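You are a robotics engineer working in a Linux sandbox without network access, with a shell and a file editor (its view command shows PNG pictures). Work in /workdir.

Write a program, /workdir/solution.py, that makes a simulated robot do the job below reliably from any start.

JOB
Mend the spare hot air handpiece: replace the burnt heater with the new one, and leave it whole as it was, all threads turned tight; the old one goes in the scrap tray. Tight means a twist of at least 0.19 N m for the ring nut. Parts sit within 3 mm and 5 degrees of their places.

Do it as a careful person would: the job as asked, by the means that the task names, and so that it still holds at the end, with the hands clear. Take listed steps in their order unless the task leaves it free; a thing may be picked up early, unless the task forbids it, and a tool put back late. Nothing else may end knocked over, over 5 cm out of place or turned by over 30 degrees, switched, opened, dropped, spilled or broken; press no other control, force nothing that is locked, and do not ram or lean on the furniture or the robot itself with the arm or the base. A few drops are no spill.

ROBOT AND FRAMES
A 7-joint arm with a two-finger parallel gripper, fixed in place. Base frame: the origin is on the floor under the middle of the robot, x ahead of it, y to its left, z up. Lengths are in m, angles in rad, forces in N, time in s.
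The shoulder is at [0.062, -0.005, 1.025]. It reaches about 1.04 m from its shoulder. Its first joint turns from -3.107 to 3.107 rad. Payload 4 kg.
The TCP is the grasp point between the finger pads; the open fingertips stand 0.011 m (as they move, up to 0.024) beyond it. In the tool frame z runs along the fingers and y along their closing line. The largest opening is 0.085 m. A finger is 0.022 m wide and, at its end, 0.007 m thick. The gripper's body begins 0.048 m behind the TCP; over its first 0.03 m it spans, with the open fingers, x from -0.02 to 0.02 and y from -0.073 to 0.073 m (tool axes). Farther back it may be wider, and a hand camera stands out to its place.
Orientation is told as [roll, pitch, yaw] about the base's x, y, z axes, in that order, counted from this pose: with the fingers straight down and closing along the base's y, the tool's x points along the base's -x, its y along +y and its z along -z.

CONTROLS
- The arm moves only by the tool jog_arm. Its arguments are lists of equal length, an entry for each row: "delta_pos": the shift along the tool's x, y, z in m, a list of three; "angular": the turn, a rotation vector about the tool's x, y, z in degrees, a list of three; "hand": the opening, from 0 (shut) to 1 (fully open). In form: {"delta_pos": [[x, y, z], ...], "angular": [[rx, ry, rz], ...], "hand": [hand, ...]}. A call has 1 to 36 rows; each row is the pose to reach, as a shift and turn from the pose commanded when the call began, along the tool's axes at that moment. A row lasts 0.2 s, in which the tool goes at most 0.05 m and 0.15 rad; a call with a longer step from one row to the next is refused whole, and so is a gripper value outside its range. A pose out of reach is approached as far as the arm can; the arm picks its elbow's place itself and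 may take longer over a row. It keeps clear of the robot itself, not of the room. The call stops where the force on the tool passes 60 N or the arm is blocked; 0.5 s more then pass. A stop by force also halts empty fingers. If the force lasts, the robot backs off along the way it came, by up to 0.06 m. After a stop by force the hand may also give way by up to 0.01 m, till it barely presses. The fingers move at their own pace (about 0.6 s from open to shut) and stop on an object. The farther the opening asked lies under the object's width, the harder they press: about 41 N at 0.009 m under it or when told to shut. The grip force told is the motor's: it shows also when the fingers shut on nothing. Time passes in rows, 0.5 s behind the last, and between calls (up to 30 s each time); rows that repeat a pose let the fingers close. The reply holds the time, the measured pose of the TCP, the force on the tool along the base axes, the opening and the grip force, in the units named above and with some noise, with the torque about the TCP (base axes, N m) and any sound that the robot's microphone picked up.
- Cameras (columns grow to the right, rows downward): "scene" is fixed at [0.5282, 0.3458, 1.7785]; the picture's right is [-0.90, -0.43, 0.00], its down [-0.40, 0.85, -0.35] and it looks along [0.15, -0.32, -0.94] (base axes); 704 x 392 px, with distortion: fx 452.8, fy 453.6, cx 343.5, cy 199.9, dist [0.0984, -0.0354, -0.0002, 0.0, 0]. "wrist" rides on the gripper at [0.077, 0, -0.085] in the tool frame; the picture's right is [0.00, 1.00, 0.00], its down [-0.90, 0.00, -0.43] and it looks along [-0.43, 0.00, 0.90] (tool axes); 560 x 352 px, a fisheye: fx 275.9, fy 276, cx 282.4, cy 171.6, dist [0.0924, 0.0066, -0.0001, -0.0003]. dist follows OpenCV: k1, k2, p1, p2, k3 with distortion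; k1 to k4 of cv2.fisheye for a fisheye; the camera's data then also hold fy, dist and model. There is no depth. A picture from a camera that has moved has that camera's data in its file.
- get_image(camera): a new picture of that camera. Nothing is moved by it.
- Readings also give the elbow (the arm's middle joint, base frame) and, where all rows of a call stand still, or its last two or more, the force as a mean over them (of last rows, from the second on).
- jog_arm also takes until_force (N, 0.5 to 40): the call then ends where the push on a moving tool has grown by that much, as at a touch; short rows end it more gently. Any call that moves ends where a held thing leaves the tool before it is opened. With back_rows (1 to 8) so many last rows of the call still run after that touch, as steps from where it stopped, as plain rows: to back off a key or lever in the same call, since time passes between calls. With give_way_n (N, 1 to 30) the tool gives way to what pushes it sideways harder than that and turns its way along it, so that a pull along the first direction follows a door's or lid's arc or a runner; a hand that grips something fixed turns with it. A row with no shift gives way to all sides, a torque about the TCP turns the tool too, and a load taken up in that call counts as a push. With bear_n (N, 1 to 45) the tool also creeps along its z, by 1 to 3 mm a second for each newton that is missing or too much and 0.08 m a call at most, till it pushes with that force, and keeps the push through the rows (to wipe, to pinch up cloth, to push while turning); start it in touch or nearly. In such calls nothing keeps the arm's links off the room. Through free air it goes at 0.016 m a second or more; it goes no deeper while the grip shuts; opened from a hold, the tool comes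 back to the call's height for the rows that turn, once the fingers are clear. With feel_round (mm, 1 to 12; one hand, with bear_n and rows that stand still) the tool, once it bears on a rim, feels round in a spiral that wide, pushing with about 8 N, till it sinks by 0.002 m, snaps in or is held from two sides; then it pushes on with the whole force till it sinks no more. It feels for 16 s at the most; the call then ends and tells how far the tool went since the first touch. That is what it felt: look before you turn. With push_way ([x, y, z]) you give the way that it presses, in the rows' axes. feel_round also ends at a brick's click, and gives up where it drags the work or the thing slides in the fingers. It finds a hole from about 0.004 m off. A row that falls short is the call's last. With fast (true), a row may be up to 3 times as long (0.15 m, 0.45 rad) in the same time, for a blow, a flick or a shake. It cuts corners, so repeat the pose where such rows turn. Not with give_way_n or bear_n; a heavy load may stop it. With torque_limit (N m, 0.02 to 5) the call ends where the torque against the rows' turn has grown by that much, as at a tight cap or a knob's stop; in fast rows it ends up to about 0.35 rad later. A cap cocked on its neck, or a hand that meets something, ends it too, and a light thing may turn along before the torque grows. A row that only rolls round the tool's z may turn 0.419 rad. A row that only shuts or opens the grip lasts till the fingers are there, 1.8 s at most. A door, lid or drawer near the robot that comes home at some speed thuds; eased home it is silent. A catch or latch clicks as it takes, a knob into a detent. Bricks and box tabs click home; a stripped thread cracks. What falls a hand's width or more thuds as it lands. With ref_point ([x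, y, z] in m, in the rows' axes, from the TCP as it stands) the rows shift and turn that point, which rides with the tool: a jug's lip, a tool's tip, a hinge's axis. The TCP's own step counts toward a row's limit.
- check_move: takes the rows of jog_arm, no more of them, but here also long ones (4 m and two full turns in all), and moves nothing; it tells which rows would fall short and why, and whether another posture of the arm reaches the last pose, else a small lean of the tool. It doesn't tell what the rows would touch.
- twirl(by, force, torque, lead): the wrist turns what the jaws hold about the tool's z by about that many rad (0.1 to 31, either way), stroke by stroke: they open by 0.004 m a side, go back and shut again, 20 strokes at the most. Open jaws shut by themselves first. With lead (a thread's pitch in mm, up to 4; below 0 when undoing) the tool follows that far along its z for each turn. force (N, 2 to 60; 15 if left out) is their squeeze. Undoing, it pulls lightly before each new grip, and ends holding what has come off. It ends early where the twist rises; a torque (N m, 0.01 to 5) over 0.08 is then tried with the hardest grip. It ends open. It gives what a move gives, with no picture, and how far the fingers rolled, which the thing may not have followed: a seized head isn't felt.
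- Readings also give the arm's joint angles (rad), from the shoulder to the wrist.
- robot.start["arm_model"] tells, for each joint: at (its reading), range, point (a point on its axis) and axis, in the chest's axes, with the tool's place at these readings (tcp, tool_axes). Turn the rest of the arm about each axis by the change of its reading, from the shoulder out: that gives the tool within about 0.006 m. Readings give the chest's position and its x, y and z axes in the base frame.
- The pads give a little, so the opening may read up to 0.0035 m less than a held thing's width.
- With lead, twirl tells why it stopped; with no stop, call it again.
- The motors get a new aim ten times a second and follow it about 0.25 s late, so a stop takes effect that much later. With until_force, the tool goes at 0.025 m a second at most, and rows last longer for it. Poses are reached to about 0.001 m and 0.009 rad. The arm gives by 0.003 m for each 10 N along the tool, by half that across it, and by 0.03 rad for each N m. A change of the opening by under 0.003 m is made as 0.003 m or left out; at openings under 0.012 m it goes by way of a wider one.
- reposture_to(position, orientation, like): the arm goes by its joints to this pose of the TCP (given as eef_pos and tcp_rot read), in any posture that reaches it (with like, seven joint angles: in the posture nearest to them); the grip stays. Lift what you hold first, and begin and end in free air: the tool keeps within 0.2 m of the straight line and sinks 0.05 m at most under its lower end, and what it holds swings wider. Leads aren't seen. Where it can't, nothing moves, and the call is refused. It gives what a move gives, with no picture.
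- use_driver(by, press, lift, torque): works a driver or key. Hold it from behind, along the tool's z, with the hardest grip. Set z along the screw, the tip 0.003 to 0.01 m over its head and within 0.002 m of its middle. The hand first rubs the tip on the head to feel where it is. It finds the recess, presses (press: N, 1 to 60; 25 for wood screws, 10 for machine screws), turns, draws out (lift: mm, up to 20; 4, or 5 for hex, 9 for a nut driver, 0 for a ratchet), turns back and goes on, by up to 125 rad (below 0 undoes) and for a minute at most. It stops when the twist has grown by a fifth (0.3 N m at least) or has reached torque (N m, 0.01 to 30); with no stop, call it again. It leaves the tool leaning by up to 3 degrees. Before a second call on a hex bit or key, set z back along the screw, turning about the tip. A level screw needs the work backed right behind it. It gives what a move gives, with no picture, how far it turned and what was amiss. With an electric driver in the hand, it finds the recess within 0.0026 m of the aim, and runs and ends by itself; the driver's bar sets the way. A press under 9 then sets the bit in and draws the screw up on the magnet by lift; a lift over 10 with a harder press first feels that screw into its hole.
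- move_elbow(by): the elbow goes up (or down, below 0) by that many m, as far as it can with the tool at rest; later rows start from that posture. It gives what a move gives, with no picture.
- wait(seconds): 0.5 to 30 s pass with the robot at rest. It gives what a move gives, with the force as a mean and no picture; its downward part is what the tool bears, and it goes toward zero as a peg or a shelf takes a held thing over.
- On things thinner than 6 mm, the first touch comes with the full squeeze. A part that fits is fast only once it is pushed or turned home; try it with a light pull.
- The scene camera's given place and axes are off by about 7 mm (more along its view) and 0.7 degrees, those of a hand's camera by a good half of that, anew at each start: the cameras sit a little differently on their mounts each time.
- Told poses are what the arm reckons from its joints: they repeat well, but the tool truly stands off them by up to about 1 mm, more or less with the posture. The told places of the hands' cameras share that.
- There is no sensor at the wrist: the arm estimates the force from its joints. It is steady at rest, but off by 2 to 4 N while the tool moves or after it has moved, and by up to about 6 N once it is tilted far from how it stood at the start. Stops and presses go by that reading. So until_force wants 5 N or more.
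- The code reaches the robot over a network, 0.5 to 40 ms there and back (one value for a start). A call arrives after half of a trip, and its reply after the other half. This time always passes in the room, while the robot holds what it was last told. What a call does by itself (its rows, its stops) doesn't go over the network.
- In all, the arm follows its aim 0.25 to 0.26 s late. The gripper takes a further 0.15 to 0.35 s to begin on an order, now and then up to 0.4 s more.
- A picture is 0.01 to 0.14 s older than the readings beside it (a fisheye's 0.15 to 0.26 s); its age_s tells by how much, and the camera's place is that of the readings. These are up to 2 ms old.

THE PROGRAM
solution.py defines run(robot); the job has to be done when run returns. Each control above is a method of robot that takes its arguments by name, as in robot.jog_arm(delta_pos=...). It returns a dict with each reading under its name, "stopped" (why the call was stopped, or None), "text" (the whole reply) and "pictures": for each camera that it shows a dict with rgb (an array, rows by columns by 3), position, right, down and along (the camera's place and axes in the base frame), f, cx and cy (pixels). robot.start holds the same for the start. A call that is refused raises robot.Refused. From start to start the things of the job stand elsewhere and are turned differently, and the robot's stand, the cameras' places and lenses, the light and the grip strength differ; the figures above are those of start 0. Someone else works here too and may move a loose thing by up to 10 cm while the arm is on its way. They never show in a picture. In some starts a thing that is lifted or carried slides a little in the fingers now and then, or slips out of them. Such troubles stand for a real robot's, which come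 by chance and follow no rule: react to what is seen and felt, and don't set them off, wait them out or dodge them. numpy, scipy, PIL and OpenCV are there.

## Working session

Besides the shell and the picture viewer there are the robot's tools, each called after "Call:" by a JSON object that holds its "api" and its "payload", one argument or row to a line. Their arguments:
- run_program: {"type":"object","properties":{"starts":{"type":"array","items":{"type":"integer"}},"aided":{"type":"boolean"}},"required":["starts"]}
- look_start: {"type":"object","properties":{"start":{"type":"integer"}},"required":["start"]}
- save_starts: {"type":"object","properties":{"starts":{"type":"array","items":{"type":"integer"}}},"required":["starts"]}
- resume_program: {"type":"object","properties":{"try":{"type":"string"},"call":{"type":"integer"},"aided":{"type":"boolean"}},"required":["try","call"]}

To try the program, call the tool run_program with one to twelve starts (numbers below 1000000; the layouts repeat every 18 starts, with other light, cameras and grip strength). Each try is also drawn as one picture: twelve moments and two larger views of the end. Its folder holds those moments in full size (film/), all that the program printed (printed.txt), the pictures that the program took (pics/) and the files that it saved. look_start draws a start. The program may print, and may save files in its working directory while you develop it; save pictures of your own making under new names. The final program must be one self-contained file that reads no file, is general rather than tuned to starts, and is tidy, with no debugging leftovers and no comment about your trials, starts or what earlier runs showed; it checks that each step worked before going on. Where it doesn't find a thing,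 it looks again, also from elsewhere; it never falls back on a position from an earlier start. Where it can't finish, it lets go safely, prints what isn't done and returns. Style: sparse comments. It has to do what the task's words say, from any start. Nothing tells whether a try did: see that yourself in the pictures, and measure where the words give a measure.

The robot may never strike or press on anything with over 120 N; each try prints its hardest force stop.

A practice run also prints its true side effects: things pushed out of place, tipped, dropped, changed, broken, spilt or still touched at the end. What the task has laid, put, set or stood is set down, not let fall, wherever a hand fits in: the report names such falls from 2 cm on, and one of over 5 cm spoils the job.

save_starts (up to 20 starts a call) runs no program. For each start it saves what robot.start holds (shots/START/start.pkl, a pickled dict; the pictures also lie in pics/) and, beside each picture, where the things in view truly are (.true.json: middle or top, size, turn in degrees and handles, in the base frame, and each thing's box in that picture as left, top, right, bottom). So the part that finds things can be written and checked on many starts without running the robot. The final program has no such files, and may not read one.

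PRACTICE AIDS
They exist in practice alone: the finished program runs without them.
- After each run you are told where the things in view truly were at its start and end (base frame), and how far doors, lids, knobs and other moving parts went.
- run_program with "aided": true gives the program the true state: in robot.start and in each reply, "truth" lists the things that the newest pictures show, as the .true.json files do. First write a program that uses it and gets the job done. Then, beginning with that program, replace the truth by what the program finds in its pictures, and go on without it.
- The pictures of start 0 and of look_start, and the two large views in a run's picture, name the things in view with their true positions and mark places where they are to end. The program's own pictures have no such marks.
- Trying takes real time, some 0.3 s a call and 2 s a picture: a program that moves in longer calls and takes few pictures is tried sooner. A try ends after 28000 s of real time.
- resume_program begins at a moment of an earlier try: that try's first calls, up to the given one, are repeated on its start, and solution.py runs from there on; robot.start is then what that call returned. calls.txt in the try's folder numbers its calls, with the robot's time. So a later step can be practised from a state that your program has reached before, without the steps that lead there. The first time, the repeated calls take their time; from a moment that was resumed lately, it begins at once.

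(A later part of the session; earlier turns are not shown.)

```bash
cd /workdir && cat src/a_geom.py src/d_arm.py dev/dbg.py dev/lib.py
```

```text
"""Replace the heater of the hot air handpiece.

The ring nut is undone from the side. The barrel is lifted off with the parts that ride on it, then the sleeve
with its air guide; both stand on the bench while the heaters are swapped, and go back in the reverse order.
"""
from collections import namedtuple

import cv2
import numpy as np
from scipy import ndimage
from scipy.optimize import least_squares
from scipy.spatial.transform import Rotation

rad = np.radians
UP = np.array([0.0, 0.0, 1.0])
BENCH = 0.74
FULL_OPEN = 0.085

# seat: height of the foot in the handpiece; grip: where it is taken, from the foot; tilt: the hand's lean from the
# part's axis; reach: how far beyond the TCP the axis lies; squeeze: the opening asked.
Part = namedtuple('Part', 'name seat length radius width grip tilt reach squeeze')
BARREL = Part('barrel', 0.845, 0.125, 0.022, 0.025, 0.074, rad(80), 0.004, 0.0)
SLEEVE = Part('sleeve', 0.858, 0.072, 0.011, 0.021, 0.047, rad(68), 0.006, 0.0175)
HEATER = Part('heater', 0.846, 0.068, 0.011, 0.016, 0.039, rad(85), 0.015, 0.0)
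NUT_Z, NUT_WIDTH, PITCH, SOCKET_Z = 0.849, 0.042, 0.002, 0.855

SHOULDER = np.array([0.06, 0.0, 1.025])
UPPER_ARM, FOREARM, HAND = 0.4208, 0.3144, 0.3095
TOOL_DOWN = np.diag([-1.0, 1.0, -1.0])
LENS = np.array([0.077, 0.0, -0.085])
LENS_TILT = rad(25.5)


class Failure(Exception):
    pass


def unit(v):
    return np.asarray(v, float) / np.linalg.norm(v)


def turn(vector):
    return Rotation.from_rotvec(vector).as_matrix()


def rotvec(matrix):
    return Rotation.from_matrix(matrix).as_rotvec()


def heading(angle):
    return np.array([np.cos(angle), np.sin(angle), 0.0])


def bearing(v):
    return np.arctan2(v[1], v[0])


def wrap(angle):
    return (angle + np.pi) % (2 * np.pi) - np.pi


def level(point, z):
    return np.array([point[0], point[1], z])


def apart(a, b):
    return float(np.hypot(a[0] - b[0], a[1] - b[1]))


def side(azimuth, tilt):
    """Tool axes for a hand that comes from `azimuth`, leaning by `tilt` from the vertical, camera on top."""
    h = heading(azimuth)
    z, x = -h * np.sin(tilt) - UP * np.cos(tilt), UP * np.sin(tilt) - h * np.cos(tilt)
    return np.column_stack([x, np.cross(z, x), z])


def lying(axis, tilt, roll):
    """Tool axes for a hand that comes from above onto a rod along `axis`, with the camera on that side."""
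    over = turn(axis * roll) @ unit(UP - axis * axis[2])
    z, x = -axis * np.cos(tilt) - over * np.sin(tilt), axis * np.sin(tilt) - over * np.cos(tilt)
    return np.column_stack([x, np.cross(z, x), z])


def cylinder(foot, axis, radius, start, end, rings=2):
    """Points on the outside of a round thing."""
    u = unit(np.cross(axis, [0.3, 1, 0.2]))
    return np.array([foot + s * axis + radius * turn(axis * a) @ u
                     for s in np.linspace(start, end, rings) for a in rad(np.arange(0, 360, 45))])


def looking_at(target, azimuth, tilt, distance):
    """Tool pose that has `target` in the middle of the hand camera's picture."""
    R = side(azimuth, tilt)
    return target - R @ (LENS + distance * np.array([-np.sin(LENS_TILT), 0, np.cos(LENS_TILT)])), R


def finger_tip(opening):
    """How far the fingertips stand beyond the TCP."""
    return 0.024 - 0.013 * (opening / FULL_OPEN) ** 2.5


def between(a, b, step=0.04, swing=0.14):
    (p0, R0), (p1, R1) = a, b
    w = rotvec(R1 @ R0.T)
    n = int(max(1, np.ceil(np.linalg.norm(p1 - p0) / step), np.ceil(np.linalg.norm(w) / swing)))
    return [(p0 + (p1 - p0) * k / n, turn(w * k / n) @ R0) for k in range(1, n + 1)]


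def joints(p, R, flip):
    """Joint angles with the elbow up and the sixth joint of sign `flip`; None if out of reach."""
    w = p - HAND * R[:, 2] - SHOULDER
    c = (w @ w - UPPER_ARM ** 2 - FOREARM ** 2) / (2 * UPPER_ARM * FOREARM)
    if abs(c) > 1:
        return None
    q1, q4 = bearing(w), np.arccos(c)
    q2 = np.arctan2(np.hypot(w[0], w[1]), w[2]) - np.arctan2(FOREARM * np.sin(q4), UPPER_ARM + FOREARM * c)
    c1, s1, c2, s2 = np.cos(q1), np.sin(q1), np.cos(q2 + q4), np.sin(q2 + q4)
    M = np.array([[c1 * c2, s1 * c2, -s2], [-s1, c1, 0], [c1 * s2, s1 * s2, c2]]) @ R * [-1, -1, 1]
    return np.array([q1, q2, 0, q4, -np.arctan2(flip * M[1, 2], flip * M[0, 2]),
                     flip * np.arccos(np.clip(M[2, 2], -1, 1)), -np.arctan2(flip * M[2, 1], -flip * M[2, 0])])


def pose_of(q):
    upper = turn(q[0] * UP) @ turn([0, q[1], 0])
    fore = upper @ turn(-q[2] * UP) @ turn([0, q[3], 0])
    R = fore @ turn(-q[4] * UP) @ turn([0, q[5], 0]) @ turn(-q[6] * UP) * [-1, -1, 1]
    return SHOULDER + UPPER_ARM * upper[:, 2] + FOREARM * fore[:, 2] + HAND * R[:, 2], R


def leeway(poses, flip):
    """The least angle left to a joint limit or a singular posture along these poses."""
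    least, before = 1.0, None
    for p, R in poses:
        q = joints(p, R, flip)
        if q is None or (before is not None and np.abs(q - before).max() > 2):
            return -1.0
        least = min(least, 2.15 - q[1], q[3] - 0.3, 2.51 - q[3], 2.95 - abs(q[4]), 2.0 - abs(q[5]),
                    abs(q[5]) - 0.25, 2.9 - abs(q[6]))
        before = q
    return least


# ---------------------------------------------------------------- the arm

class Slipped(Exception):
    pass


class Arm:
    """Moves to poses in the base frame. `p` and `R` are the commanded pose, `pos` and `rot` the measured one."""

    def __init__(self, robot):
        self.robot, self.reply = robot, robot.start
        self.opening = FULL_OPEN
        self.holding = False
        self.sounds = []
        self.mount = np.zeros(6)
        self.sync()

    pos = property(lambda self: np.array(self.reply['eef_pos'], float))
    rot = property(lambda self: Rotation.from_euler('xyz', self.reply['tcp_rot']).as_matrix() @ TOOL_DOWN)
    width = property(lambda self: self.reply['grip_width'])
    q = property(lambda self: np.array(self.reply['joint angles'], float))
    flip = property(lambda self: 1 if self.q[5] > 0 else -1)
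    pose = property(lambda self: (self.p, self.R))

    def sync(self):
        self.p, self.R = self.pos, self.rot

    def note(self, reply):
        self.reply = reply
        self.sounds += [line for line in reply['text'].split('\n') if line.startswith('heard')]
        LOG(self)  # dbg
        if reply['stopped']:
            self.sync()
        return reply['stopped']

    def rows(self, poses, openings=None, **options):
        """Run the poses as rows; gives why they were stopped, or None."""
        openings = openings or [self.opening] * len(poses)
        for k in range(0, len(poses), 36):
            part = poses[k:k + 36]
            self.opening = openings[k:k + 36][-1]
            stopped = self.note(self.robot.jog_arm(
                delta_pos=[(self.R.T @ (p - self.p)).tolist() for p, _ in part],
                angular=[np.degrees(rotvec(self.R.T @ R)).tolist() for _, R in part],
                hand=[min(opening / FULL_OPEN, 1.0) for opening in openings[k:k + 36]], **options))
            if stopped:
                return stopped
            self.p, self.R = part[-1]
            if np.linalg.norm(self.pos - self.p) > 0.025 or np.linalg.norm(rotvec(self.rot @ self.R.T)) > 0.07:
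                self.sync()
                return 'the arm fell short'
        return None

    def follow(self, poses, openings=None):
        stopped = self.rows(poses, openings)
        if stopped:
            raise Failure(f'a move was cut short: {stopped}')

    def move(self, p, R=None, step=0.04):
        self.follow(between(self.pose, (p, self.R if R is None else R), step))

    def shift(self, by, step=0.04):
        self.move(self.p + by, step=step)

    def touch(self, p, force=5, step=0.005):
        """Go towards `p` until something is met; tells whether it was."""
        return bool(self.rows(between(self.pose, (p, self.R), step), until_force=force))

    def swing(self, q, pose=None, splits=2):
        """Go by the joints to the angles `q`, in several legs if need be; tells whether the arm could."""
        p, R = pose or pose_of(q)
        angles = Rotation.from_matrix(R @ TOOL_DOWN).as_euler('xyz')
        try:
            stopped = self.note(self.robot.reposture_to(position=p.tolist(), orientation=angles.tolist(), like=q.tolist()))
        except self.robot.Refused as refusal:
            say('swing refused', self.q, q, str(refusal)[:300])  # dbg
            half = max((self.q + share * (q - self.q) for share in (0.5, 0.42, 0.58, 0.35, 0.65)),
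                       key=lambda angles: min(abs(angles[5]), 0.25))
            return splits > 0 and self.swing(half, None, splits - 1) and self.swing(q, (p, R), splits - 1)
        if stopped:
            raise Failure(f'a move was cut short: {stopped}')
        say('swing', p, (self.pos - p) * 1000, self.q, q)  # dbg
        self.p, self.R = p, R
        return self.q[5] * q[5] > 0

    def settle(self, p, R, point=np.zeros(3), within=0.0002):
        """Bring `point`, given in the tool's axes, to `p`, by the measured pose."""
        self.move(p - R @ point, R)
        for _ in range(4):
            error = p - self.pos - self.rot @ point
            twist = rotvec(R @ self.rot.T)
            if np.abs(error[:2]).max() < within and abs(error[2]) < 3 * within and np.linalg.norm(twist) < 0.007:
                break
            if np.linalg.norm(twist) < 0.007:
                twist = np.zeros(3)
            self.move(self.p + error - np.cross(twist, R @ point), turn(twist) @ self.R)

    def fingers(self, *openings):
        if openings != (self.opening,):
            self.follow([self.pose] * len(openings), list(openings))

    def wait(self, seconds=0.5):
        self.note(self.robot.wait(seconds=seconds))

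    def look(self, camera='wrist'):
        self.wait()
        reply = self.robot.get_image(camera=camera)
        picture = reply['pictures'][camera]
        SAVE(self, reply, picture)  # dbg
        if camera == 'scene':
            return View(picture)
        return View(picture, (self.pos, self.rot), self.width).remount(self.mount)


import pickle, inspect
np.set_printoptions(precision=4, suppress=True, linewidth=200)
TRUTH = {}
NPIC = [0]
ARM = [None]
def out(*a):
    with open('log.txt', 'a') as f: print(*a, file=f)
def LOG(arm):
    ARM[0] = arm
    r = arm.reply
    for x in r['text'].split('\n'):
        k = x.split(':')[0]
        if k not in ('clock', 'eef_pos', 'tcp_rot', 'force', 'moment', 'grip_width', 'grip_force', 'joint angles', 'elbow', 'chest position', 'chest axes', 'mean force') and not x.startswith('joints allow') and 'as much as was asked' not in x and 'by the amount asked' not in x and x.strip():
            out('   !!', r['clock'], x[:200], r['eef_pos'], r['grip_width'])
def SAVE(arm, reply, picture):
    TRUTH.clear(); TRUTH.update({t['name']: t for t in reply.get('truth') or []})
    NPIC[0] += 1
    name = inspect.stack()[2].function
    pickle.dump({'pic': picture, 'pos': arm.pos, 'rot': arm.rot, 'truth': dict(TRUTH), 'mount': arm.mount, 'width': arm.width, 'clock': arm.reply['clock'], 'hold': (lambda h: h and (h.part.name, h.foot, h.axis))(getattr(arm, 'dbg_hold', None))}, open(f'{NPIC[0]:02d}_{name}.pkl', 'wb'))
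def say(*a):
    out(f'[{ARM[0].reply["clock"] if ARM[0] else 0:6.1f}|{NPIC[0]:02d}]', *[round(float(x), 4) if isinstance(x, (float, np.floating)) else x for x in a])
def truth(*names):
    return '; '.join(f"{n} {t['centre']} {t['tilt']}" for n, t in TRUTH.items() if 'centre' in t and any(k in n for k in names) and n not in ('leaflet', 'heater stand', 'blue tape gun'))
import pickle, glob, sys, time
from PIL import Image
for f in ['a_geom','b_view','b2_fit','c_map']:
    exec(open(f'/workdir/src/{f}.py').read())
np.set_printoptions(precision=4, suppress=True, linewidth=170)
def load(path):
    d = pickle.load(open(path, 'rb'))
    v = View(d['pic'], (d['pos'], d['rot']), d['width']) if d['pic']['model'] == 'fisheye' else View(d['pic'])
    v.d = d
    return v
def draw(view, sets, sc=2):
    im = cv2.resize(view.rgb, None, fx=sc, fy=sc, interpolation=cv2.INTER_CUBIC)
    for uv, col in sets:
        for u in np.reshape(uv, (-1, 2)):
            if np.all(np.abs(u) < 5000): cv2.circle(im, tuple(np.int32(np.rint(((u + 0.5) * sc - 0.5) * 16))), 16, col, -1, cv2.LINE_AA, 4)
    return im
def sheet(ims, cols, name='m'):
    ims = list(ims)
    while len(ims) % cols: ims.append(ims[0] * 0)
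    Image.fromarray(np.vstack([np.hstack(ims[i:i + cols]) for i in range(0, len(ims), cols)])).save(f'/workdir/tmp/{name}.png')
```

```bash
cd /workdir && cat src/e_job.py
```

```text
# ---------------------------------------------------------------- the job

class Hold:
    """A part in the fingers: its foot, and the way up along it, in the tool's axes."""

    def __init__(self, part, foot, axis):
        self.part, self.foot, self.axis = part, foot, axis

    @classmethod
    def planned(cls, part):
        axis = np.array([np.sin(part.tilt), 0, -np.cos(part.tilt)])
        return cls(part, part.reach * UP - part.grip * axis, axis)

    tilt = property(lambda self: np.arctan2(self.axis[0], -self.axis[2]))

    def upright(self, foot, azimuth):
        """The tool's pose when the part stands on `foot`."""
        R = side(azimuth, self.tilt)
        return foot - R @ self.foot, R

    def points(self):
        part = self.part
        return cylinder(self.foot, self.axis, part.radius, -0.01 if part is BARREL else 0, part.length, 5)


class Job:
    STAND_OFF = 0.07

    def __init__(self, robot):
        self.arm = Arm(robot)
        self.hold = None
        self.homes, self.parked = {}, {}

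    # ------------------------------------------------------------ getting about

    def route(self, start, goal, flip):
        """The lowest way up, across and down that is clear and within reach."""
        (p0, R0), (p1, R1) = start, goal
        load = self.hold.points() if self.hold else None
        for z in np.arange(min(p0[2], p1[2]), 1.2, 0.02):
            a, b = (level(p0, max(z, p0[2])), R0), (level(p1, max(z, p1[2])), R1)
            if self.bench.clearance([a] + between(a, b, 0.015), self.arm.opening, load=load) > 0.01:
                path = [pose for leg in ((start, a), (a, b), (b, goal)) for pose in between(*leg)]
                if leeway(path, flip) > -0.05:
                    return path
        return None

    def travel(self, p, R, flip):
        arm = self.arm
        path = self.route(arm.pose, (p, R), flip) if arm.flip == flip else None
        if path:
            return arm.follow(path)
        for radius, z in ((0.52, 1.13), (0.46, 1.16), (0.58, 1.13), (0.52, 1.2), (0.64, 1.13)):
            leave, arrive = [(level(SHOULDER + radius * heading(bearing(q - SHOULDER)), z), M) for q, M in (arm.pose, (p, R))]
            out, back = self.route(arm.pose, leave, arm.flip), self.route(arrive, (p, R), flip)
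            if not out or not back:
                continue
            sweep = [pose_of(q) for q in np.linspace(joints(*leave, arm.flip), joints(*arrive, flip), 30)]
            if self.bench.clearance(sweep, arm.opening, load=self.hold and self.hold.points()) > 0.03:
                arm.follow(out)
                if arm.swing(joints(*arrive, flip), arrive):
                    return arm.follow(back)
        raise Failure('the arm finds no way to where it has to go')

    def stand_off(self, pose, by=STAND_OFF):
        p, R = pose
        return p - by * unit(level(R[:, 2], 0)), R

    # ------------------------------------------------------------ looking round

    def view_from(self, target, azimuth, tilt, distance, flip):
        self.travel(*looking_at(target, azimuth, tilt, distance), flip)
        return self.arm.look()

    def survey(self):
        arm = self.arm
        scene = View(arm.reply['pictures']['scene'])
        found = find_plate([scene], Grid([0.5, 0], 0.75, 0.005))
        if found is None:
            raise Failure('the handpiece is not to be seen')
        middle = found[0]
        az = bearing(middle - SHOULDER)
        out, left = heading(az), heading(az + np.pi / 2)
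        self.bench = Bench(middle)
        self.bench.assume(middle)
        views = [self.view_from(middle + 0.07 * left + 0.02 * out, az + np.pi, rad(25), 0.43, 1),
                 self.view_from(middle - 0.03 * left - 0.09 * out, az + rad(130), rad(5), 0.42, 1)]
        closer = find_plate(views, Grid(middle, 0.15, 0.002))
        if closer is None:
            raise Failure('the handpiece is not to be seen')
        self.map(scene, found[0], views, closer[0])
        views += [self.view_from(level(closer[0], z), az + rad(turned), rad(tilt), distance, -1)
                  for z, turned, tilt, distance in ((0.84, 125, 65, 0.26), (0.86, 105, 70, 0.19), (0.86, 150, 70, 0.19))]
        self.middle, self.angle, arm.mount, agreement = fit_handpiece(views, *closer)
        say('handpiece', self.middle, arm.mount, agreement, truth('nut', 'new heater', 'tray'))  # dbg
        if agreement < 0.55:
            raise Failure('the handpiece does not look as expected')
        self.map(scene, found[0], [view.remount(arm.mount) for view in views], self.middle)
        self.ahead = bearing(self.middle - SHOULDER)
        self.work = self.ahead + rad(125)
        self.heater = self.spot_heater(views[:2] + [scene])
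        self.tray = find_tray(views[:2] + [scene], Grid(self.middle, 0.45, 0.004))
        say('heater', self.heater, 'tray', self.tray)  # dbg

    def map(self, scene, plate, views, middle):
        scene.p = scene.told[0] + middle - plate
        self.bench = Bench(middle)
        for view in views + [scene]:
            view.cover(cylinder(middle, UP, 0.03 if view is scene else 0.022, 0.02, 0.23))
            self.bench.add(view)
        self.bench.update()
        self.bench.post('clamp', middle, 0.062, 0.78)
        self.bench.post('handpiece', middle, 0.024, 0.975)

    def spot_heater(self, views, near=None, within=0.45):
        grid = Grid(self.middle if near is None else near, within, 0.002 if within > 0.15 else 0.001)
        bench = self.bench
        allowed = ((bench.height < BENCH + 0.04) & (bench.from_edge > 0))[bench.grid.index(grid.xy)]
        score, middle, angle, view = max((spot_heater(view, grid, allowed) + (view,) for view in views),
                                         key=lambda found: found[0] - 0.2 * (found[3].tool is None))
        if score < 0.45:
            return None
        axis, _ = heater_way([view], middle, angle)
        return middle - 0.004 * axis, axis

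    # ------------------------------------------------------------ the ring nut

    def at_nut(self, azimuth, z):
        R = side(azimuth, rad(65))
        return level(self.middle, z) - 0.004 * R[:, 2], R

    def nut_arc(self):
        """The azimuths between which the hand can go round the nut."""
        def fits(azimuth):
            pose = self.at_nut(azimuth, NUT_Z)
            return leeway([pose, self.stand_off(pose)], -1) > 0.06 and self.bench.clearance([pose], 0.06, False) > 0

        self.bench.post('handpiece')
        low = high = self.work
        for _ in range(20):
            if high - low < rad(89) and fits(high + rad(5)):
                high += rad(5)
            if high - low < rad(89) and fits(low - rad(5)):
                low -= rad(5)
        self.bench.post('handpiece', self.middle, 0.024, 0.975)
        if high - low < rad(29):
            raise Failure('the hand has no room to turn the ring nut')
        return low, high

    def round_nut(self, end, z):
        """Rows that take the hand round the nut from where it is, to the azimuth `end` and the height `z`."""
        arm = self.arm
        way, start = wrap(bearing(-arm.R[:, 2]) - end), (arm.p + 0.004 * arm.R[:, 2])[2]
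        n = int(abs(way) / 0.145) + 1
        return [self.at_nut(end + way * (1 - k / n), start + (z - start) * k / n) for k in range(1, n + 1)]

    def reach_nut(self, azimuth, z, squeeze):
        arm, pose = self.arm, self.at_nut(azimuth, z)
        arm.fingers(0.066)
        self.travel(*self.stand_off(pose), -1)
        arm.move(*pose, step=0.02)
        arm.fingers(squeeze)
        self.check_nut()

    def regrip_nut(self, azimuth, z, squeeze):
        arm = self.arm
        rows = [arm.pose] + self.round_nut(azimuth, z)
        arm.follow(rows + rows[-1:] * 2, [0.056] * (len(rows) + 1) + [squeeze])
        self.check_nut()

    def check_nut(self):
        if abs(self.arm.width - NUT_WIDTH) > 0.004:
            raise Failure('the fingers did not close on the ring nut')

    def leave_nut(self):
        self.arm.fingers(0.066)
        self.arm.move(*self.stand_off(self.arm.pose), step=0.02)

    def undo_nut(self):
        arm = self.arm
        low, high = self.arc = self.nut_arc()
        say('arc', np.degrees(low - self.ahead), np.degrees(high - self.ahead))  # dbg
        self.reach_nut(low, NUT_Z, 0.0)
        self.undone, grips = 0.0, []
        while self.undone < 12 * np.pi:
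            self.undone += high - low
            self.nut_top = NUT_Z + min(PITCH * self.undone / (2 * np.pi), 0.007)
            grips.append((arm.pos, arm.rot))
            arm.follow(self.round_nut(high, self.nut_top))
            grips.append((arm.pos, arm.rot))
            if len(grips) in (2, 6, 14):
                self.centre_on(grips[-8:])
            if self.undone > 5 * np.pi:
                before = arm.pos[2]
                arm.shift(0.005 * UP)
                risen = arm.pos[2] - before
                arm.shift(-0.005 * UP)
                say('undone', self.undone / 2 / np.pi, 'risen', risen, arm.reply['grip_force'])  # dbg
                if risen > 0.0033:
                    self.centre_on(grips[-12:])
                    return self.leave_nut()
            self.regrip_nut(low, self.nut_top, 0.0)
        raise Failure('the ring nut does not come off')

    def centre_on(self, grips):
        """Closed fingers draw the hand's middle plane onto the axis, so the axis is where these planes meet."""
        across = np.array([R[:2, 1] for _, R in grips])
        offsets = [R[:, 1] @ (p - level(self.middle, p[2])) for p, R in grips]
        shift = np.linalg.solve(across.T @ across + 0.05 * np.eye(2), across.T @ offsets)
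        self.middle = self.middle + level(shift, 0)
        say('centre', self.middle, shift * 1000, (offsets - across @ shift) * 1000)  # dbg

    def do_up_nut(self):
        arm = self.arm
        low, high = self.arc
        self.reach_nut(high, self.nut_top, 0.0)
        # With a moderate grip the pads slip long before the thread can strip.
        squeeze = 0.0 if arm.reply['grip_force'] < 30 else NUT_WIDTH - 0.004
        done = 0.0
        while done < self.undone + 3 * np.pi:
            z = max(self.nut_top - PITCH * (done + high - low) / (2 * np.pi), NUT_Z) - (0.002 if done < np.pi else 0.0005)
            stopped = arm.rows(self.round_nut(low, z), torque_limit=0.55)
            azimuth = high - wrap(high - bearing(-arm.R[:, 2]))
            done += high - azimuth
            say('done', done / 2 / np.pi, stopped and 'stopped', arm.reply['moment'][2], np.degrees(rotvec(arm.rot @ arm.R.T)[2]), arm.reply['grip_force'], arm.pos[2])  # dbg
            if done > self.undone - np.pi and self.nut_holds(azimuth, z):
                return self.leave_nut()
            self.regrip_nut(high, z, squeeze)
        raise Failure('the ring nut does not come tight')

    def nut_holds(self, azimuth, z):
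        """Whether the nut withstands the twist of a few more degrees, told by the moment and by the hand's lag."""
        arm = self.arm
        felt = []
        for k in (1, 2, 3, 4):
            arm.follow([self.at_nut(azimuth - rad(1.5 * k), z)] * 2)
            felt.append((arm.reply['moment'][2], np.degrees(rotvec(arm.rot @ arm.R.T)[2])))
        moment, lag = np.mean(felt[1:], axis=0)
        say('holds', np.array(felt).T.round(2).tolist())  # dbg
        return moment > 0.38 and lag > 0.75

    # ------------------------------------------------------------ upright parts

    def close_on(self, part):
        arm = self.arm
        arm.fingers(part.width + 0.005, part.squeeze, part.squeeze)
        return abs(arm.width - part.width + 0.001) < 0.0035

    def take(self, part, foot, azimuth):
        """Take hold of a standing part from the side. Gives where its foot is, as the fingers tell."""
        arm, plan = self.arm, Hold.planned(part)
        pose = plan.upright(foot, azimuth)
        arm.fingers(0.06)
        self.travel(*self.stand_off(pose), -1)
        arm.look()  # dbg
        say('take', part.name, foot, truth(part.name))  # dbg
        arm.move(*pose, step=0.02)
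        arm.settle(*pose, within=0.0004)
        if not self.close_on(part):
            raise Failure(f'the fingers did not close on the {part.name}')
        middle = arm.rot.T @ (foot + part.grip * UP - arm.pos) * [1, 0, 1]
        axis = unit(arm.rot.T @ UP * [1, 0, 1])
        self.hold = arm.dbg_hold = Hold(part, middle - part.grip * axis, axis)
        arm.look()  # dbg
        return level(arm.pos + arm.rot @ middle, foot[2])

    def foot(self):
        return self.arm.pos + self.arm.rot @ self.hold.foot

    def draw_off(self, part, clear):
        """Take a part from the handpiece and lift it till its foot is at the height `clear`."""
        arm = self.arm
        self.homes[part] = home = self.take(part, level(self.middle, part.seat), self.work)
        say('home', part.name, (home - self.middle) * 1000, arm.width, arm.reply['grip_force'])  # dbg
        arm.move(*self.hold.upright(level(home, part.seat + 0.012), self.work), step=0.003)
        arm.move(*self.hold.upright(level(home, clear), self.work), step=0.008)
        arm.look()  # dbg
        say('lifted', truth(part.name), self.foot(), arm.width)  # dbg

    def parking_place(self):
        bench, hold = self.bench, self.hold
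        room = bench.room()
        way = heading(self.work)
        places = []
        for xy in self.middle[:2] + np.mgrid[-0.26:0.261:0.02, -0.26:0.261:0.02].reshape(2, -1).T:
            spot, cell = level(xy, BENCH), bench.grid.index(xy)
            offset = spot - self.middle
            from_hand = np.linalg.norm(offset - way * np.clip(offset @ way, 0, 0.45))
            from_heater = apart(spot, self.heater[0]) if self.heater else 1.0
            if room[cell] > 0.04 and bench.from_edge[cell] > 0.05 and from_hand > 0.115 and from_heater > 0.11:
                places.append((min(room[cell], 0.07) + min(bench.from_edge[cell], 0.11) + 0.6 * min(from_heater, 0.2)
                               - 0.45 * np.linalg.norm(offset), spot))
        for _, spot in sorted(places, key=lambda place: -place[0]):
            for turned in (125, 115, 135, 105, 145, 95):
                azimuth = bearing(spot - SHOULDER) + rad(turned)
                pose = hold.upright(spot, azimuth)
                poses = [pose, self.stand_off(pose, 0.035), self.stand_off(pose)]
                if (leeway(poses, -1) > 0.12 and bench.clearance(poses, 0.06) > 0.002
                        and self.route(self.arm.pose, (pose[0] + 0.025 * UP, pose[1]), -1)):
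                    return spot, azimuth
        raise Failure(f'there is no free place for the {hold.part.name}')

    def let_go(self):
        arm = self.arm
        arm.fingers(self.hold.part.width + 0.006, 0.06)
        self.hold = arm.dbg_hold = None
        arm.move(*self.stand_off(arm.pose), step=0.02)

    def lower(self, z, force=5):
        """Lower the held part's foot to the height `z`, or till it really rests on something."""
        arm = self.arm
        while arm.touch(arm.p + (z - self.foot()[2]) * UP, force):
            before = arm.pos[2]
            arm.shift(-0.0015 * UP)
            if before - arm.pos[2] < 0.0009:
                arm.shift(0.0015 * UP)
                return True
            if self.foot()[2] < z + 0.001:
                break
        return False

    def park(self):
        arm, hold = self.arm, self.hold
        spot, azimuth = self.parking_place()
        say('park', spot, np.degrees(azimuth - bearing(spot - SHOULDER)))  # dbg
        self.travel(*hold.upright(spot + 0.025 * UP, azimuth), -1)
        arm.look()  # dbg
        say('over', truth(hold.part.name), self.foot(), arm.width)  # dbg
        arm.settle(spot + 0.013 * UP, side(azimuth, hold.tilt), hold.foot, 0.001)
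        self.lower(BENCH - 0.008)
        arm.shift(0.0012 * UP)
        foot = self.foot()
        say('stands', foot, arm.reply['force'])  # dbg
        self.let_go()
        self.parked[hold.part] = (foot, azimuth)
        self.bench.post(hold.part.name, foot, hold.part.radius + 0.002, BENCH + hold.part.length)
        arm.look()  # dbg
        say('parked', truth(hold.part.name))  # dbg

    def thread_on(self, home, rim, past):
        """Feel for the way over or into something at the height `rim`, till the foot is `past` that by so much."""
        arm, hold = self.arm, self.hold
        R = side(self.work, hold.tilt)
        out, left = heading(self.work), heading(self.work + np.pi / 2)
        offsets = sorted(((i, j) for i in range(-5, 6) for j in range(-2, 3)), key=lambda o: np.hypot(o[0], 2.1 * o[1]))
        z = rim + 0.004
        for i, j in offsets[:35]:
            spot = home + 0.001 * (i * out + 0.9 * j * left)
            arm.settle(level(spot, z), R, hold.foot)
            blocked = self.lower(rim - past)
            say('hop', i, j, blocked, (self.foot() - level(home, rim)) * 1000, arm.reply['force'])  # dbg
            if not blocked:
                return self.foot()
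            z = self.foot()[2] + 0.0025
            arm.shift((z - self.foot()[2] + 0.001) * UP)
        raise Failure(f'the {hold.part.name} does not go in')

    def put_back(self, part, rim, past):
        arm = self.arm
        self.take(part, *self.parked.pop(part))
        self.bench.post(part.name)
        arm.shift(0.02 * UP, 0.008)
        self.travel(*self.hold.upright(level(self.homes[part], rim + 0.028), self.work), -1)
        arm.look()  # dbg
        say('over', truth(part.name), self.foot(), arm.width)  # dbg
        foot = self.thread_on(self.homes[part], rim, past)
        arm.settle(foot, side(self.work, self.hold.tilt), self.hold.foot)
        blocked = self.lower(part.seat - 0.005)
        say('down', blocked, (self.foot() - self.homes[part]) * 1000, arm.reply['force'])  # dbg
        if self.foot()[2] > part.seat + 0.002:
            raise Failure(f'the {part.name} sticks')
        arm.shift(0.001 * UP)
        self.let_go()
        arm.look()  # dbg
        say('back', truth(''))  # dbg

    # ------------------------------------------------------------ heaters

    def lying_poses(self, middle, directions):
        """Ways to lay the held heater down with its middle there: the fewer degrees off level, the earlier."""
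        hold = self.hold
        for slope, roll in sorted(((s, r) for s in (0, 6, 12, 18) for r in (0, -8, 8)), key=lambda o: np.hypot(*o)):
            for angle in directions:
                axis = turn(heading(angle - np.pi / 2) * (RESTING + rad(slope))) @ heading(angle)
                R = lying(axis, hold.tilt, rad(roll))
                yield middle - R @ (hold.foot + hold.axis * HEATER.length / 2), R

    def lay(self, middle, directions):
        arm = self.arm
        for p, R in self.lying_poses(middle + 0.009 * UP, directions):
            poses = [(p + h * UP, R) for h in (0, 0.03, 0.06)]
            if leeway(poses, 1) > 0.06 and self.bench.clearance(poses, 0.03, False) > 0:
                break
        else:
            raise Failure('the heater cannot be laid down')
        self.travel(*poses[-1], 1)
        arm.look()  # dbg
        say('lay', truth('heater', 'tray'), self.foot(), arm.width)  # dbg
        arm.move(p + 0.014 * UP, step=0.015)
        self.lower(self.foot()[2] - 0.024)
        arm.shift(0.002 * UP)
        say('laid', arm.pos - p)  # dbg
        arm.fingers(0.03)
        self.hold = arm.dbg_hold = None
        arm.move(p + 0.06 * UP, step=0.015)
        arm.look()  # dbg
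        say('laid', truth('heater', 'tray'))  # dbg

    def scrap_old_heater(self):
        self.draw_off(HEATER, SOCKET_Z + 0.02)
        self.bench.post('handpiece', self.middle, 0.022, SOCKET_Z + 0.002)
        scene = self.arm.look('scene')  # dbg
        middle, angle = self.tray
        inward = bearing(SHOULDER - middle)
        self.lay(level(middle, BENCH + 0.004), sorted(inward + rad(np.arange(-180, 180, 15)), key=lambda a: abs(wrap(a - inward)) + 2 * abs(np.sin(a - angle))))

    def heater_grips(self, tip, axis):
        """Poses for taking the lying heater, the best first, and whether it can go from each into the socket."""
        options = [(tilt, roll, along) for tilt in (85, 80, 90, 75, 70, 95, 65, 100, 105, 110, 115)
                   for roll in (0, -5, 5, -10, 10, -15, 15, -20, 20) for along in (0.041, 0.047, 0.053, 0.035, 0.058, 0.028)]
        def direct(o):
            return o[0] <= 95 and abs(o[1]) <= 10 and 0.034 < o[2] < 0.055
        tips = tool_points(0.028)[0]
        for o in sorted(options, key=lambda o: abs(o[0] - 85) + 2 * abs(o[1]) + 600 * abs(o[2] - 0.041) + 100 * (not direct(o))):
            R = lying(axis, rad(o[0]), rad(o[1]))
            p = tip + o[2] * axis - 0.012 * R[:, 2]
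            lowest = min((tool_points(w)[0] @ R[2]).min() for w in (0.015, 0.028)) + p[2]
            p = p + R[:, 2] * max(0, BENCH + 0.0012 - lowest) / R[2, 2]
            poses = [(p - h * R[:, 2], R) for h in (0, 0.03, 0.06)]
            if leeway(poses, 1) > 0 and self.bench.clearance(poses, 0.028, False) > 0:
                yield poses[0], direct(o), o

    def pick_heater(self):
        arm = self.arm
        middle, axis = self.heater
        tip = middle - axis * HEATER.length / 2
        arm.fingers(0.06)
        (p, R), direct, o = next(self.heater_grips(tip, axis))
        self.travel(p - 0.06 * R[:, 2], R, 1)
        view = arm.look()
        middle, axis = self.spot_heater([view], middle, 0.13)
        tip, axis, shares = fit_heater([view], middle, axis, True)
        (p, R), direct, o = next(self.heater_grips(tip, axis))
        say('heater', tip + axis * 0.034, axis, shares, direct, o, truth('new heater'))  # dbg
        arm.move(p - 0.05 * R[:, 2], R)
        arm.look()  # dbg
        arm.fingers(0.028)
        arm.settle(p - 0.024 * R[:, 2], R, within=0.0005)
        touched = arm.touch(arm.p + 0.024 * R[:, 2], 7)
        say('at heater', touched, (arm.pos - p) * 1000, arm.reply['force'])  # dbg
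        arm.settle(p, R, within=0.0004)
        if not self.close_on(HEATER):
            raise Failure('the fingers did not close on the new heater')
        self.hold = arm.dbg_hold = Hold(HEATER, arm.rot.T @ (tip - arm.pos) * [1, 0, 1], unit(arm.rot.T @ axis * [1, 0, 1]))
        arm.look()  # dbg
        arm.shift(-0.06 * R[:, 2], 0.012)
        arm.look()  # dbg
        say('picked', truth('new heater'), self.foot() + arm.rot @ self.hold.axis * 0.034, arm.width, self.hold.foot, np.degrees(self.hold.tilt))  # dbg

    def plug_heater(self):
        arm, home = self.arm, self.homes[HEATER]
        self.travel(*self.hold.upright(level(home, SOCKET_Z + 0.022), self.work), -1)
        arm.look()  # dbg
        say('over', truth('new heater'), self.foot(), arm.width)  # dbg
        foot = self.thread_on(home, SOCKET_Z, 0.0055)
        arm.settle(foot, side(self.work, self.hold.tilt), self.hold.foot)
        arm.touch(arm.p - 0.03 * UP, 24, 0.002)
        say('pressed', (self.foot() - home) * 1000, arm.reply['force'])  # dbg
        arm.wait()
        say('pressed', (self.foot() - home) * 1000, arm.reply['force'])  # dbg
        arm.sync()
        self.let_go()
        self.bench.post('handpiece', self.middle, 0.022, HEATER.seat + HEATER.length)
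        arm.look()  # dbg
        say('plugged', truth('heater'))  # dbg

    def do(self):
        self.survey()
        self.undo_nut()
        self.draw_off(BARREL, 0.955)
        self.bench.post('handpiece', self.middle, 0.022, 0.931)
        self.park()
        self.draw_off(SLEEVE, 0.928)
        self.bench.post('handpiece', self.middle, 0.022, 0.915)
        self.park()
        self.scrap_old_heater()
        self.pick_heater()
        self.plug_heater()
        self.put_back(SLEEVE, 0.914, 0.008)
        self.bench.post('handpiece', self.middle, 0.022, 0.931)
        self.put_back(BARREL, 0.930, 0.015)
        self.bench.post('handpiece', self.middle, 0.024, 0.975)
        self.do_up_nut()
        self.view_from(level(self.middle, 0.84), self.work, rad(65), 0.26, -1)
        say('end', truth(''))  # dbg


def run(robot):
    try:
        Job(robot).do()
    except Failure as failure:
        print('Not done:', failure)
```

```bash
cd /workdir && cat src/b_view.py src/b2_fit.py src/c_map.py
```

```text
# ---------------------------------------------------------------- pictures

class View:
    """A picture with its camera. A hand camera's view also has the tool's pose."""

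    def __init__(self, picture, tool=None, opening=FULL_OPEN):
        self.rgb, self.tool = picture['rgb'], tool
        u, _, vt = np.linalg.svd(np.column_stack([picture['right'], picture['down'], picture['along']]))
        self.told = np.array(picture['position'], float), u @ vt
        self.p, self.R = self.told
        self.focal = np.array([picture['f'], picture['fy']])
        self.middle = np.array([picture['cx'], picture['cy']])
        self.dist, self.fisheye = np.array(picture['dist'], float), picture['model'] == 'fisheye'
        self.soft = cv2.GaussianBlur(self.rgb.astype(np.float32), (0, 0), 0.7)
        log = np.log(self.soft + 8)
        tint = np.dstack([log[..., 1] - log[..., 0], log[..., 1] - log[..., 2], log.mean(axis=2)])
        green = tint[(tint[..., 0] > 0.05) & (tint[..., 0] < 0.35) & (tint[..., 1] > 0.04) & (tint[..., 2] > 4)]
        if len(green) > 500:
            green = green[green[:, 0] > np.percentile(green[:, 0], 90) - 0.06]
            self.tint = tint - np.median(green, axis=0).astype(np.float32)
        else:
            self.tint = tint - np.float32([0.17, 0.17, 5.0])
        self.covered = np.zeros(self.rgb.shape[:2], np.float32)
        if tool is not None:
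            y, tip = opening / 2, finger_tip(opening) + 0.003
            for s in (-1, 1):
                corners = [(x, s * t, z) for x in (-0.015, 0.015) for t, z in
                           ((y - 0.003, tip), (y + 0.011, tip), (y - 0.003, -0.045), (y + 0.03, -0.03), (0.075, -0.05))]
                self.cover(np.array(corners) @ tool[1].T + tool[0])

    def remount(self, error):
        """Correct the told place of the camera by a shift and a turn in the tool's axes."""
        T = self.tool[1]
        self.p, self.R = self.told[0] + T @ error[:3], turn(T @ error[3:]) @ self.told[1]
        return self

    def project(self, points):
        Q = (points - self.p) @ self.R
        d, r = self.dist, np.hypot(Q[..., 0], Q[..., 1]) + 1e-12
        if self.fisheye:
            t = np.arctan2(r, Q[..., 2])
            s = np.minimum(t * t, 2)
            bent = t * (1 + s * (d[0] + s * (d[1] + s * (d[2] + s * d[3]))))
        else:
            t = r / np.maximum(Q[..., 2], 1e-3)
            s = np.minimum(t * t, 1.2)
            bent = t * (1 + s * (d[0] + s * (d[1] + s * d[4])))
        return Q[..., :2] * (bent / r)[..., None] * self.focal + self.middle

    def inside(self, uv, border=2):
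        h, w = self.rgb.shape[:2]
        return (uv[..., 0] > border) & (uv[..., 0] < w - 1 - border) & (uv[..., 1] > border) & (uv[..., 1] < h - 1 - border)

    def cover(self, corners):
        """Disregard what lies behind the convex body with these corners."""
        cv2.fillConvexPoly(self.covered, cv2.convexHull(np.int32(self.project(corners))), 1.0)

    def hidden(self, uv):
        return sample(self.covered, uv) > 0.01

    def colour(self, name):
        """How well each pixel has the named colour, 0 to 1. Tints are counted from the bench's."""
        a, b, light = self.tint[..., 0], self.tint[..., 1], self.tint[..., 2]
        over = {
            'bench': lambda: [(0.08 - abs(a)) / 0.02, (0.11 - abs(b)) / 0.03, (light + 1.1) / 0.2],
            'orange': lambda: [(-0.42 - a) / 0.1, (-0.62 * a - b) / 0.1],
            'yellow': lambda: [(b - 0.36) / 0.1, (a + 0.47) / 0.05, (light + 0.9) / 0.2],
            'white': lambda: [(-0.07 - a) / 0.03, (a + 0.3) / 0.05, (0.14 - b) / 0.05, (b + 0.16) / 0.04,
                              (light + 0.12) / 0.25],
            'gold': lambda: [(b - 0.22) / 0.15, (-0.14 - a) / 0.08],
            'blue': lambda: [(-0.36 - b) / 0.1, (a - 0.03) / 0.08],
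            'pink': lambda: [(-0.24 - a) / 0.05, (-0.04 - b) / 0.05, (light + 0.3) / 0.2],
            'tan': lambda: [(-0.17 - a) / 0.05, (a + 0.42) / 0.05, (b - 0.08) / 0.06, (0.5 - b) / 0.08],
        }[name]()
        return np.clip(0.5 + 0.5 * np.min(over, axis=0), 0, 1).astype(np.float32)


def sample(image, uv):
    """The image's values at pixel places of any shape; 0 outside it."""
    flat = uv.reshape(-1, 2).astype(np.float32)
    rows = np.resize(flat, (-(-len(flat) // 1024), 1024, 2))
    values = cv2.remap(image, rows, None, cv2.INTER_LINEAR).reshape((-1,) + image.shape[2:])
    return values[:len(flat)].reshape(uv.shape[:-1] + image.shape[2:])


class Grid:
    """Level cells round a point of the bench."""

    def __init__(self, middle, half, cell):
        self.cell, self.n = cell, 2 * int(half / cell) + 1
        self.corner = np.asarray(middle[:2], float) - cell * (self.n // 2)
        self.xy = self.corner + cell * np.stack(np.mgrid[:self.n, :self.n], axis=-1)

    def points(self, z):
        return np.dstack([self.xy, np.full((self.n, self.n), z)])

    def index(self, points):
        ij = np.clip(np.rint((np.asarray(points)[..., :2] - self.corner) / self.cell).astype(int), 0, self.n - 1)
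        return ij[..., 0], ij[..., 1]

    def plan(self, view, colour, z):
        return sample(view.colour(colour) * (1 - view.covered), view.project(self.points(z)))

    def box(self, length, width, angle, half):
        n = int(half / self.cell)
        x, y = np.mgrid[-n:n + 1, -n:n + 1] * self.cell
        u, v = x * np.cos(angle) + y * np.sin(angle), y * np.cos(angle) - x * np.sin(angle)
        return np.clip(0.5 + np.minimum(length / 2 - abs(u), width / 2 - abs(v)) / self.cell, 0, 1).astype(np.float32)

    def find_box(self, plan, length, width, rim, angles):
        """Score, middle and angle of the rectangle that is best filled and best clear round about."""
        best, half = (-1.0, None, 0.0), np.hypot(length, width) / 2 + 1.5 * rim
        for angle in angles:
            inner = self.box(length, width, angle, half)
            band = self.box(length + 2 * rim, width + 2 * rim, angle, half) - inner
            score = cv2.filter2D(plan, -1, inner / inner.sum() - band / band.sum(), borderType=cv2.BORDER_CONSTANT)
            at = np.unravel_index(np.argmax(score), score.shape)
            if score[at] > best[0]:
                best = (float(score[at]), level(self.xy[at], BENCH), angle)
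        return best


PLATE, PLATE_Z = (0.1105, 0.1005), 0.7495
TRAY = (0.14, 0.10)


def find_plate(views, grid):
    plan = np.max([grid.plan(v, 'orange', PLATE_Z) for v in views], axis=0)
    score, middle, angle = grid.find_box(plan, *PLATE, 0.015, rad(np.arange(0, 180, 4)))
    return (middle, angle) if score > 0.35 else None


def find_tray(views, grid):
    plan = np.max([grid.plan(v, 'yellow', BENCH + 0.022) for v in views], axis=0)
    score, middle, angle = grid.find_box(plan, *TRAY, 0.015, rad(np.arange(0, 180, 4)))
    return (middle, angle) if score > 0.5 else None


def spot_heater(view, grid, allowed):
    """Score, middle and direction (either way round) of the white rod that shows best."""
    plan = grid.plan(view, 'white', BENCH + 0.009)
    best = (-1.0, None, 0.0)
    for angle in rad(np.arange(0, 180, 10)):
        inner = grid.box(0.056, 0.013, angle, 0.055)
        band = grid.box(0.09, 0.04, angle, 0.055) - grid.box(0.072, 0.024, angle, 0.055)
        score = cv2.filter2D(plan, -1, inner / inner.sum() - 2 * band / band.sum(), borderType=cv2.BORDER_CONSTANT)
        score[~allowed] = -1
        at = np.unravel_index(np.argmax(score), score.shape)
        if score[at] > best[0]:
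            best = (float(score[at]), level(grid.xy[at], BENCH + 0.009), angle)
    return best


RESTING = rad(-2.8)


def heater_way(views, middle, angle):
    """The heater's axis from the brass pin to the top, and how clearly the pin shows."""
    way, across = heading(angle), heading(angle + np.pi / 2)
    brass = []
    for sign in (1, -1):
        pin = np.array([[middle - sign * s * way + t * across for t in np.arange(-0.006, 0.0061, 0.001)]
                        for s in np.arange(0.02, 0.045, 0.001)])
        brass.append(sum(ndimage.uniform_filter(sample(view.colour('gold'), view.project(pin)), 5).max()
                         for view in views))
    sign = 1 if brass[0] > brass[1] else -1
    return sign * way * np.cos(RESTING) + UP * np.sin(RESTING), abs(brass[0] - brass[1])


# ---------------------------------------------------------------- fitting outlines

def signal(view, name):
    r, g, b = np.moveaxis(view.soft, 2, 0)
    if name == 'white':
        red, yellow = -view.tint[..., 0], view.tint[..., 1]
        return 200 * np.clip(np.minimum(red, np.minimum(0.2 - 0.7 * (red - 0.25), 0.3 - 0.8 * yellow)), 0, 0.2)
    return {'red': r - g, 'blue': b - r, 'dark': -g}[name]


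def plate_outline(view, middle, angle):
    """Points on the plate's outline, with the directions along it and away from it."""
    points, along, outward = [], [], []
    for k in range(4):
        n, t = heading(angle + k * np.pi / 2), heading(angle + (k + 1) * np.pi / 2)
        edge = middle + n * PLATE[k % 2] / 2
        facing = (view.told[0] - edge) @ n > 0
        for s in np.linspace(-0.04, 0.04, 15):
            points.append(level(edge + s * t, BENCH if facing else PLATE_Z))
            along.append(t)
            outward.append(n)
    return np.array(points), np.array(along), np.array(outward)


def rod_outline(view, origin, axis, start, end, radius, count=8):
    """The same for the two flanks of a round rod, from `start` to `end` along its axis."""
    middles = origin + np.linspace(start, end, count)[:, None] * axis
    sight = view.p - origin - axis * ((view.p - origin) @ axis)
    sine = radius / np.linalg.norm(sight)
    flanks = [sine * unit(sight) + s * np.sqrt(1 - sine ** 2) * unit(np.cross(axis, sight)) for s in (-1, 1)]
    return (np.vstack([middles + radius * f for f in flanks]), np.tile(axis, (2 * count, 1)),
            np.repeat(flanks, count, axis=0))


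def find_edges(view, image, outline, reach, least):
    """Where `image` falls most steeply across an outline: places, normals, and which of them count."""
    points, along, outward = outline
    uv = view.project(points)
    t = view.project(points + 1e-4 * along) - uv
    n = np.column_stack([t[:, 1], -t[:, 0]]) / np.linalg.norm(t, axis=1)[:, None]
    n *= np.sign(np.sum(n * (view.project(points + 1e-4 * outward) - uv), axis=1))[:, None]
    steps = np.arange(-reach - 3, reach + 3.01, 0.25)
    places = uv[:, None] + steps[None, :, None] * n[:, None]
    fall = -ndimage.gaussian_filter1d(sample(image, places), 4, axis=1, order=1, mode='nearest')[:, 11:-11] * 4
    rows, k = np.arange(len(uv)), np.clip(fall.argmax(axis=1), 1, fall.shape[1] - 2)
    a, b, c = fall[rows, k - 1], fall[rows, k], fall[rows, k + 1]
    good = (b > least) & (b >= a) & (b >= c) & view.inside(places[:, 0]) & view.inside(places[:, -1])
    offset = steps[11:-11][k] + 0.125 * np.clip((a - c) / np.minimum(a - 2 * b + c, -1e-6), -1, 1)
    return uv + offset[:, None] * n, n, good & ~view.hidden(uv)


def fit(guess, outlines, prior, reaches):
    """Fit parameters to the edges. `outlines(x)` lists (view, image, outline, least contrast); `prior(x)` gives
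    further residuals. Gives the parameters and, for each outline, the share of its points that agree."""
    x = np.array(guess, float)
    for reach in reaches:
        edges = [find_edges(view, image, outline, reach, least) for view, image, outline, least in outlines(x)]

        def misses(x):
            return [np.sum((view.project(outline[0]) - uv) * n, axis=1)
                    for (view, _, outline, _), (uv, n, _) in zip(outlines(x), edges)]

        def residuals(x):
            soft = 0.4 + 0.15 * reach
            near = np.concatenate([m[good] for m, (_, _, good) in zip(misses(x), edges)]) / soft
            return np.concatenate([soft * np.sign(near) * np.sqrt(np.log1p(near ** 2)), prior(x)])

        x = least_squares(residuals, x, x_scale=1e-3, diff_step=None, max_nfev=8, method='trf').x
    return x, np.array([np.mean(good & (abs(m) < 1)) for m, (_, _, good) in zip(misses(x), edges)])


def handpiece_outlines(view, images, middle, angle):
    found = [(view, images['red'], plate_outline(view, middle, angle), 5)]
    if view.told[0][2] > 1.08:
        return found
    foot = level(middle, 0)
    return found + [(view, images['blue'], rod_outline(view, foot, UP, 0.840, 0.856, 0.0212), 5),
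                    (view, images['dark'], rod_outline(view, foot, UP, 0.866, 0.892, 0.0186), 5),
                    (view, images['dark'], rod_outline(view, foot, UP, 0.795, 0.820, 0.0182), 3)]


def fit_handpiece(views, middle, angle):
    """The handpiece's axis and turn, the hand camera's error on its mount, and how well they agree."""
    images = [{name: signal(view, name) for name in ('red', 'blue', 'dark')} for view in views]

    def outlines(x):
        return [outline for view, image in zip(views, images)
                for outline in handpiece_outlines(view.remount(x[3:]), image, level(x[:2], BENCH), x[2])]

    def prior(x):
        return x[3:] / [0.004, 0.004, 0.008, 0.01, 0.01, 0.01]

    x, shares = max((fit(np.r_[middle[:2], angle + quarter, np.zeros(6)], outlines, prior, (18, 12, 7, 3, 2))
                     for quarter in (0, np.pi / 2)), key=lambda found: found[1].mean())
    return level(x[:2], BENCH), x[2], x[3:], shares.mean()


def end_outline(view, middle, away, radius, count=7):
    """The outline of a rod's end, which faces `away`."""
    sight = view.p - middle
    far = unit(sight - away * (sight @ away)) * (-1 if sight @ away > 0 else 1)
    spokes = np.array([turn(away * a) @ far for a in np.linspace(-0.7, 0.7, count)])
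    return middle + radius * spokes, np.cross(away, spokes), np.tile(away, (count, 1))


def heater_axis(x):
    return np.cos(x[4]) * heading(x[3]) + np.sin(x[4]) * UP


def fit_heater(views, middle, axis, flat):
    """The tip of the new heater's pin, its axis towards the top, and how well they agree."""
    images = [signal(view, 'white') for view in views]

    def outlines(x):
        d = heater_axis(x)
        tip = x[:3] - d * HEATER.length / 2
        return [(view, image, outline, 2.5) for view, image in zip(views, images) for outline in (
            rod_outline(view, tip, d, 0.027, 0.062, 0.0074, 12), rod_outline(view, tip, d, 0.015, 0.022, 0.0085, 3),
            end_outline(view, tip + d * HEATER.length, d, 0.0078), end_outline(view, tip + d * 0.009, -d, 0.0105))]

    def prior(x):
        return np.array([(x[2] - BENCH - 0.009) / 0.0002, (x[4] - RESTING) / 0.004]) / (1 if flat else 40)

    x, shares = fit(np.r_[middle, bearing(axis), np.arcsin(axis[2])], outlines, prior, (7, 5, 3, 2))
    return x[:3] - heater_axis(x) * HEATER.length / 2, heater_axis(x), shares.reshape(-1, 4).mean(axis=0)


# ---------------------------------------------------------------- room to move

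def tool_points(opening):
    """Points on the outside of the fingers, and of the rest of the hand and wrist, in the tool's axes."""
    y, tip = opening / 2, finger_tip(opening)
    fingers = [(x, s * (y + t), z) for s in (-1, 1) for x in (-0.011, 0, 0.011)
               for z, thick in ((tip, 0.007), (tip - 0.012, 0.008), (tip - 0.025, 0.012), (tip - 0.04, 0.02))
               for t in (0, thick)]
    wide = min(0.073, y + 0.04)
    body = [(x, s, z) for x in (-0.02, 0.02) for s in np.linspace(-wide, wide, 7) for z in (-0.05, -0.065, -0.08)]
    body += [(0.047 * np.cos(a), 0.047 * np.sin(a), z)
             for a in rad(np.arange(0, 360, 36)) for z in np.arange(-0.10, -0.37, -0.026)]
    body += [(x, s, z) for x in (0.055, 0.078, 0.1) for s in (-0.022, 0, 0.022) for z in (-0.075, -0.115)]
    body += [(0.085, s, z) for s in (-0.047, 0, 0.047) for z in (-0.145, -0.19)]
    return np.array(fingers), np.array(body)


class Bench:
    """Heights over the bench, made from where the pictures show its bare top."""

    def __init__(self, middle):
        self.grid = Grid(middle, 0.62, 0.004)
        self.bare = np.zeros((self.grid.n,) * 2, bool)
        self.posts = {}

    def assume(self, middle):
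        """Before anything is known, keep above all that may stand on the bench."""
        self.height = np.full(self.bare.shape, 0.985)
        self.refresh()

    def add(self, view):
        self.bare |= self.grid.plan(view, 'bench', BENCH) > 0.7

    def update(self):
        cell = self.grid.cell
        labels, _ = ndimage.label(ndimage.binary_opening(self.bare, iterations=2))
        top = labels == 1 + np.argmax(np.bincount(labels.ravel())[1:])
        hull = cv2.convexHull(self.grid.xy[top].astype(np.float32))
        hull = cv2.approxPolyDP(hull, 0.006, True)[:, 0].astype(float)
        self.from_edge = np.full(top.shape, 1.0)
        floor = np.zeros_like(top)
        for a, b in zip(hull, np.roll(hull, 1, axis=0)):
            inward = unit([b[1] - a[1], a[0] - b[0]])
            inward *= np.sign((hull.mean(axis=0) - a) @ inward)
            depth = (self.grid.xy - a) @ inward
            self.from_edge = np.minimum(self.from_edge, depth)
            if a @ inward > -0.3:
                floor |= depth < 0.015
        self.taken = ndimage.binary_opening(~self.bare & ~floor)
        # Small things are low; anything large may rise as steeply as the leaflet.
        labels, _ = ndimage.label(ndimage.binary_opening(self.taken, iterations=3))
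        thick = ndimage.distance_transform_edt(labels > 0) * cell
        large = np.isin(labels, np.unique(labels[thick > 0.085]))
        self.height = BENCH + np.where(large, np.minimum(0.03 + 1.9 * thick, 0.27), 0.035 * self.taken)
        self.refresh()

    def post(self, name, at=None, radius=0.0, top=0.0):
        """Note, or with no place forget, an upright thing."""
        self.posts.pop(name, None)
        if at is not None:
            self.posts[name] = (np.array(at[:2]), radius, top)
        self.refresh()

    def refresh(self):
        height = self.height.copy()
        for at, radius, top in self.posts.values():
            near = np.linalg.norm(self.grid.xy - at, axis=-1) < radius
            height[near] = np.maximum(height[near], top)
        self.fine = height
        self.coarse = ndimage.grey_dilation(height, footprint=np.hypot(*np.mgrid[-3:4, -3:4]) <= 3)

    def room(self):
        """Each cell's distance from the nearest thing."""
        return ndimage.distance_transform_edt(self.fine < BENCH + 0.001) * self.grid.cell

    def clearance(self, poses, opening, fingers=True, load=None):
        """The least height of the hand, and of the points `load` that it carries, over what is under it."""
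        tips, body = tool_points(opening)
        if load is not None:
            body = np.vstack([body, load])
        least = 1.0
        for p, R in poses:
            P = body @ R.T + p
            least = min(least, (P[:, 2] - self.coarse[self.grid.index(P)]).min() - 0.006)
            if fingers:
                P = tips @ R.T + p
                least = min(least, (P[:, 2] - self.fine[self.grid.index(P)]).min())
        return least
```

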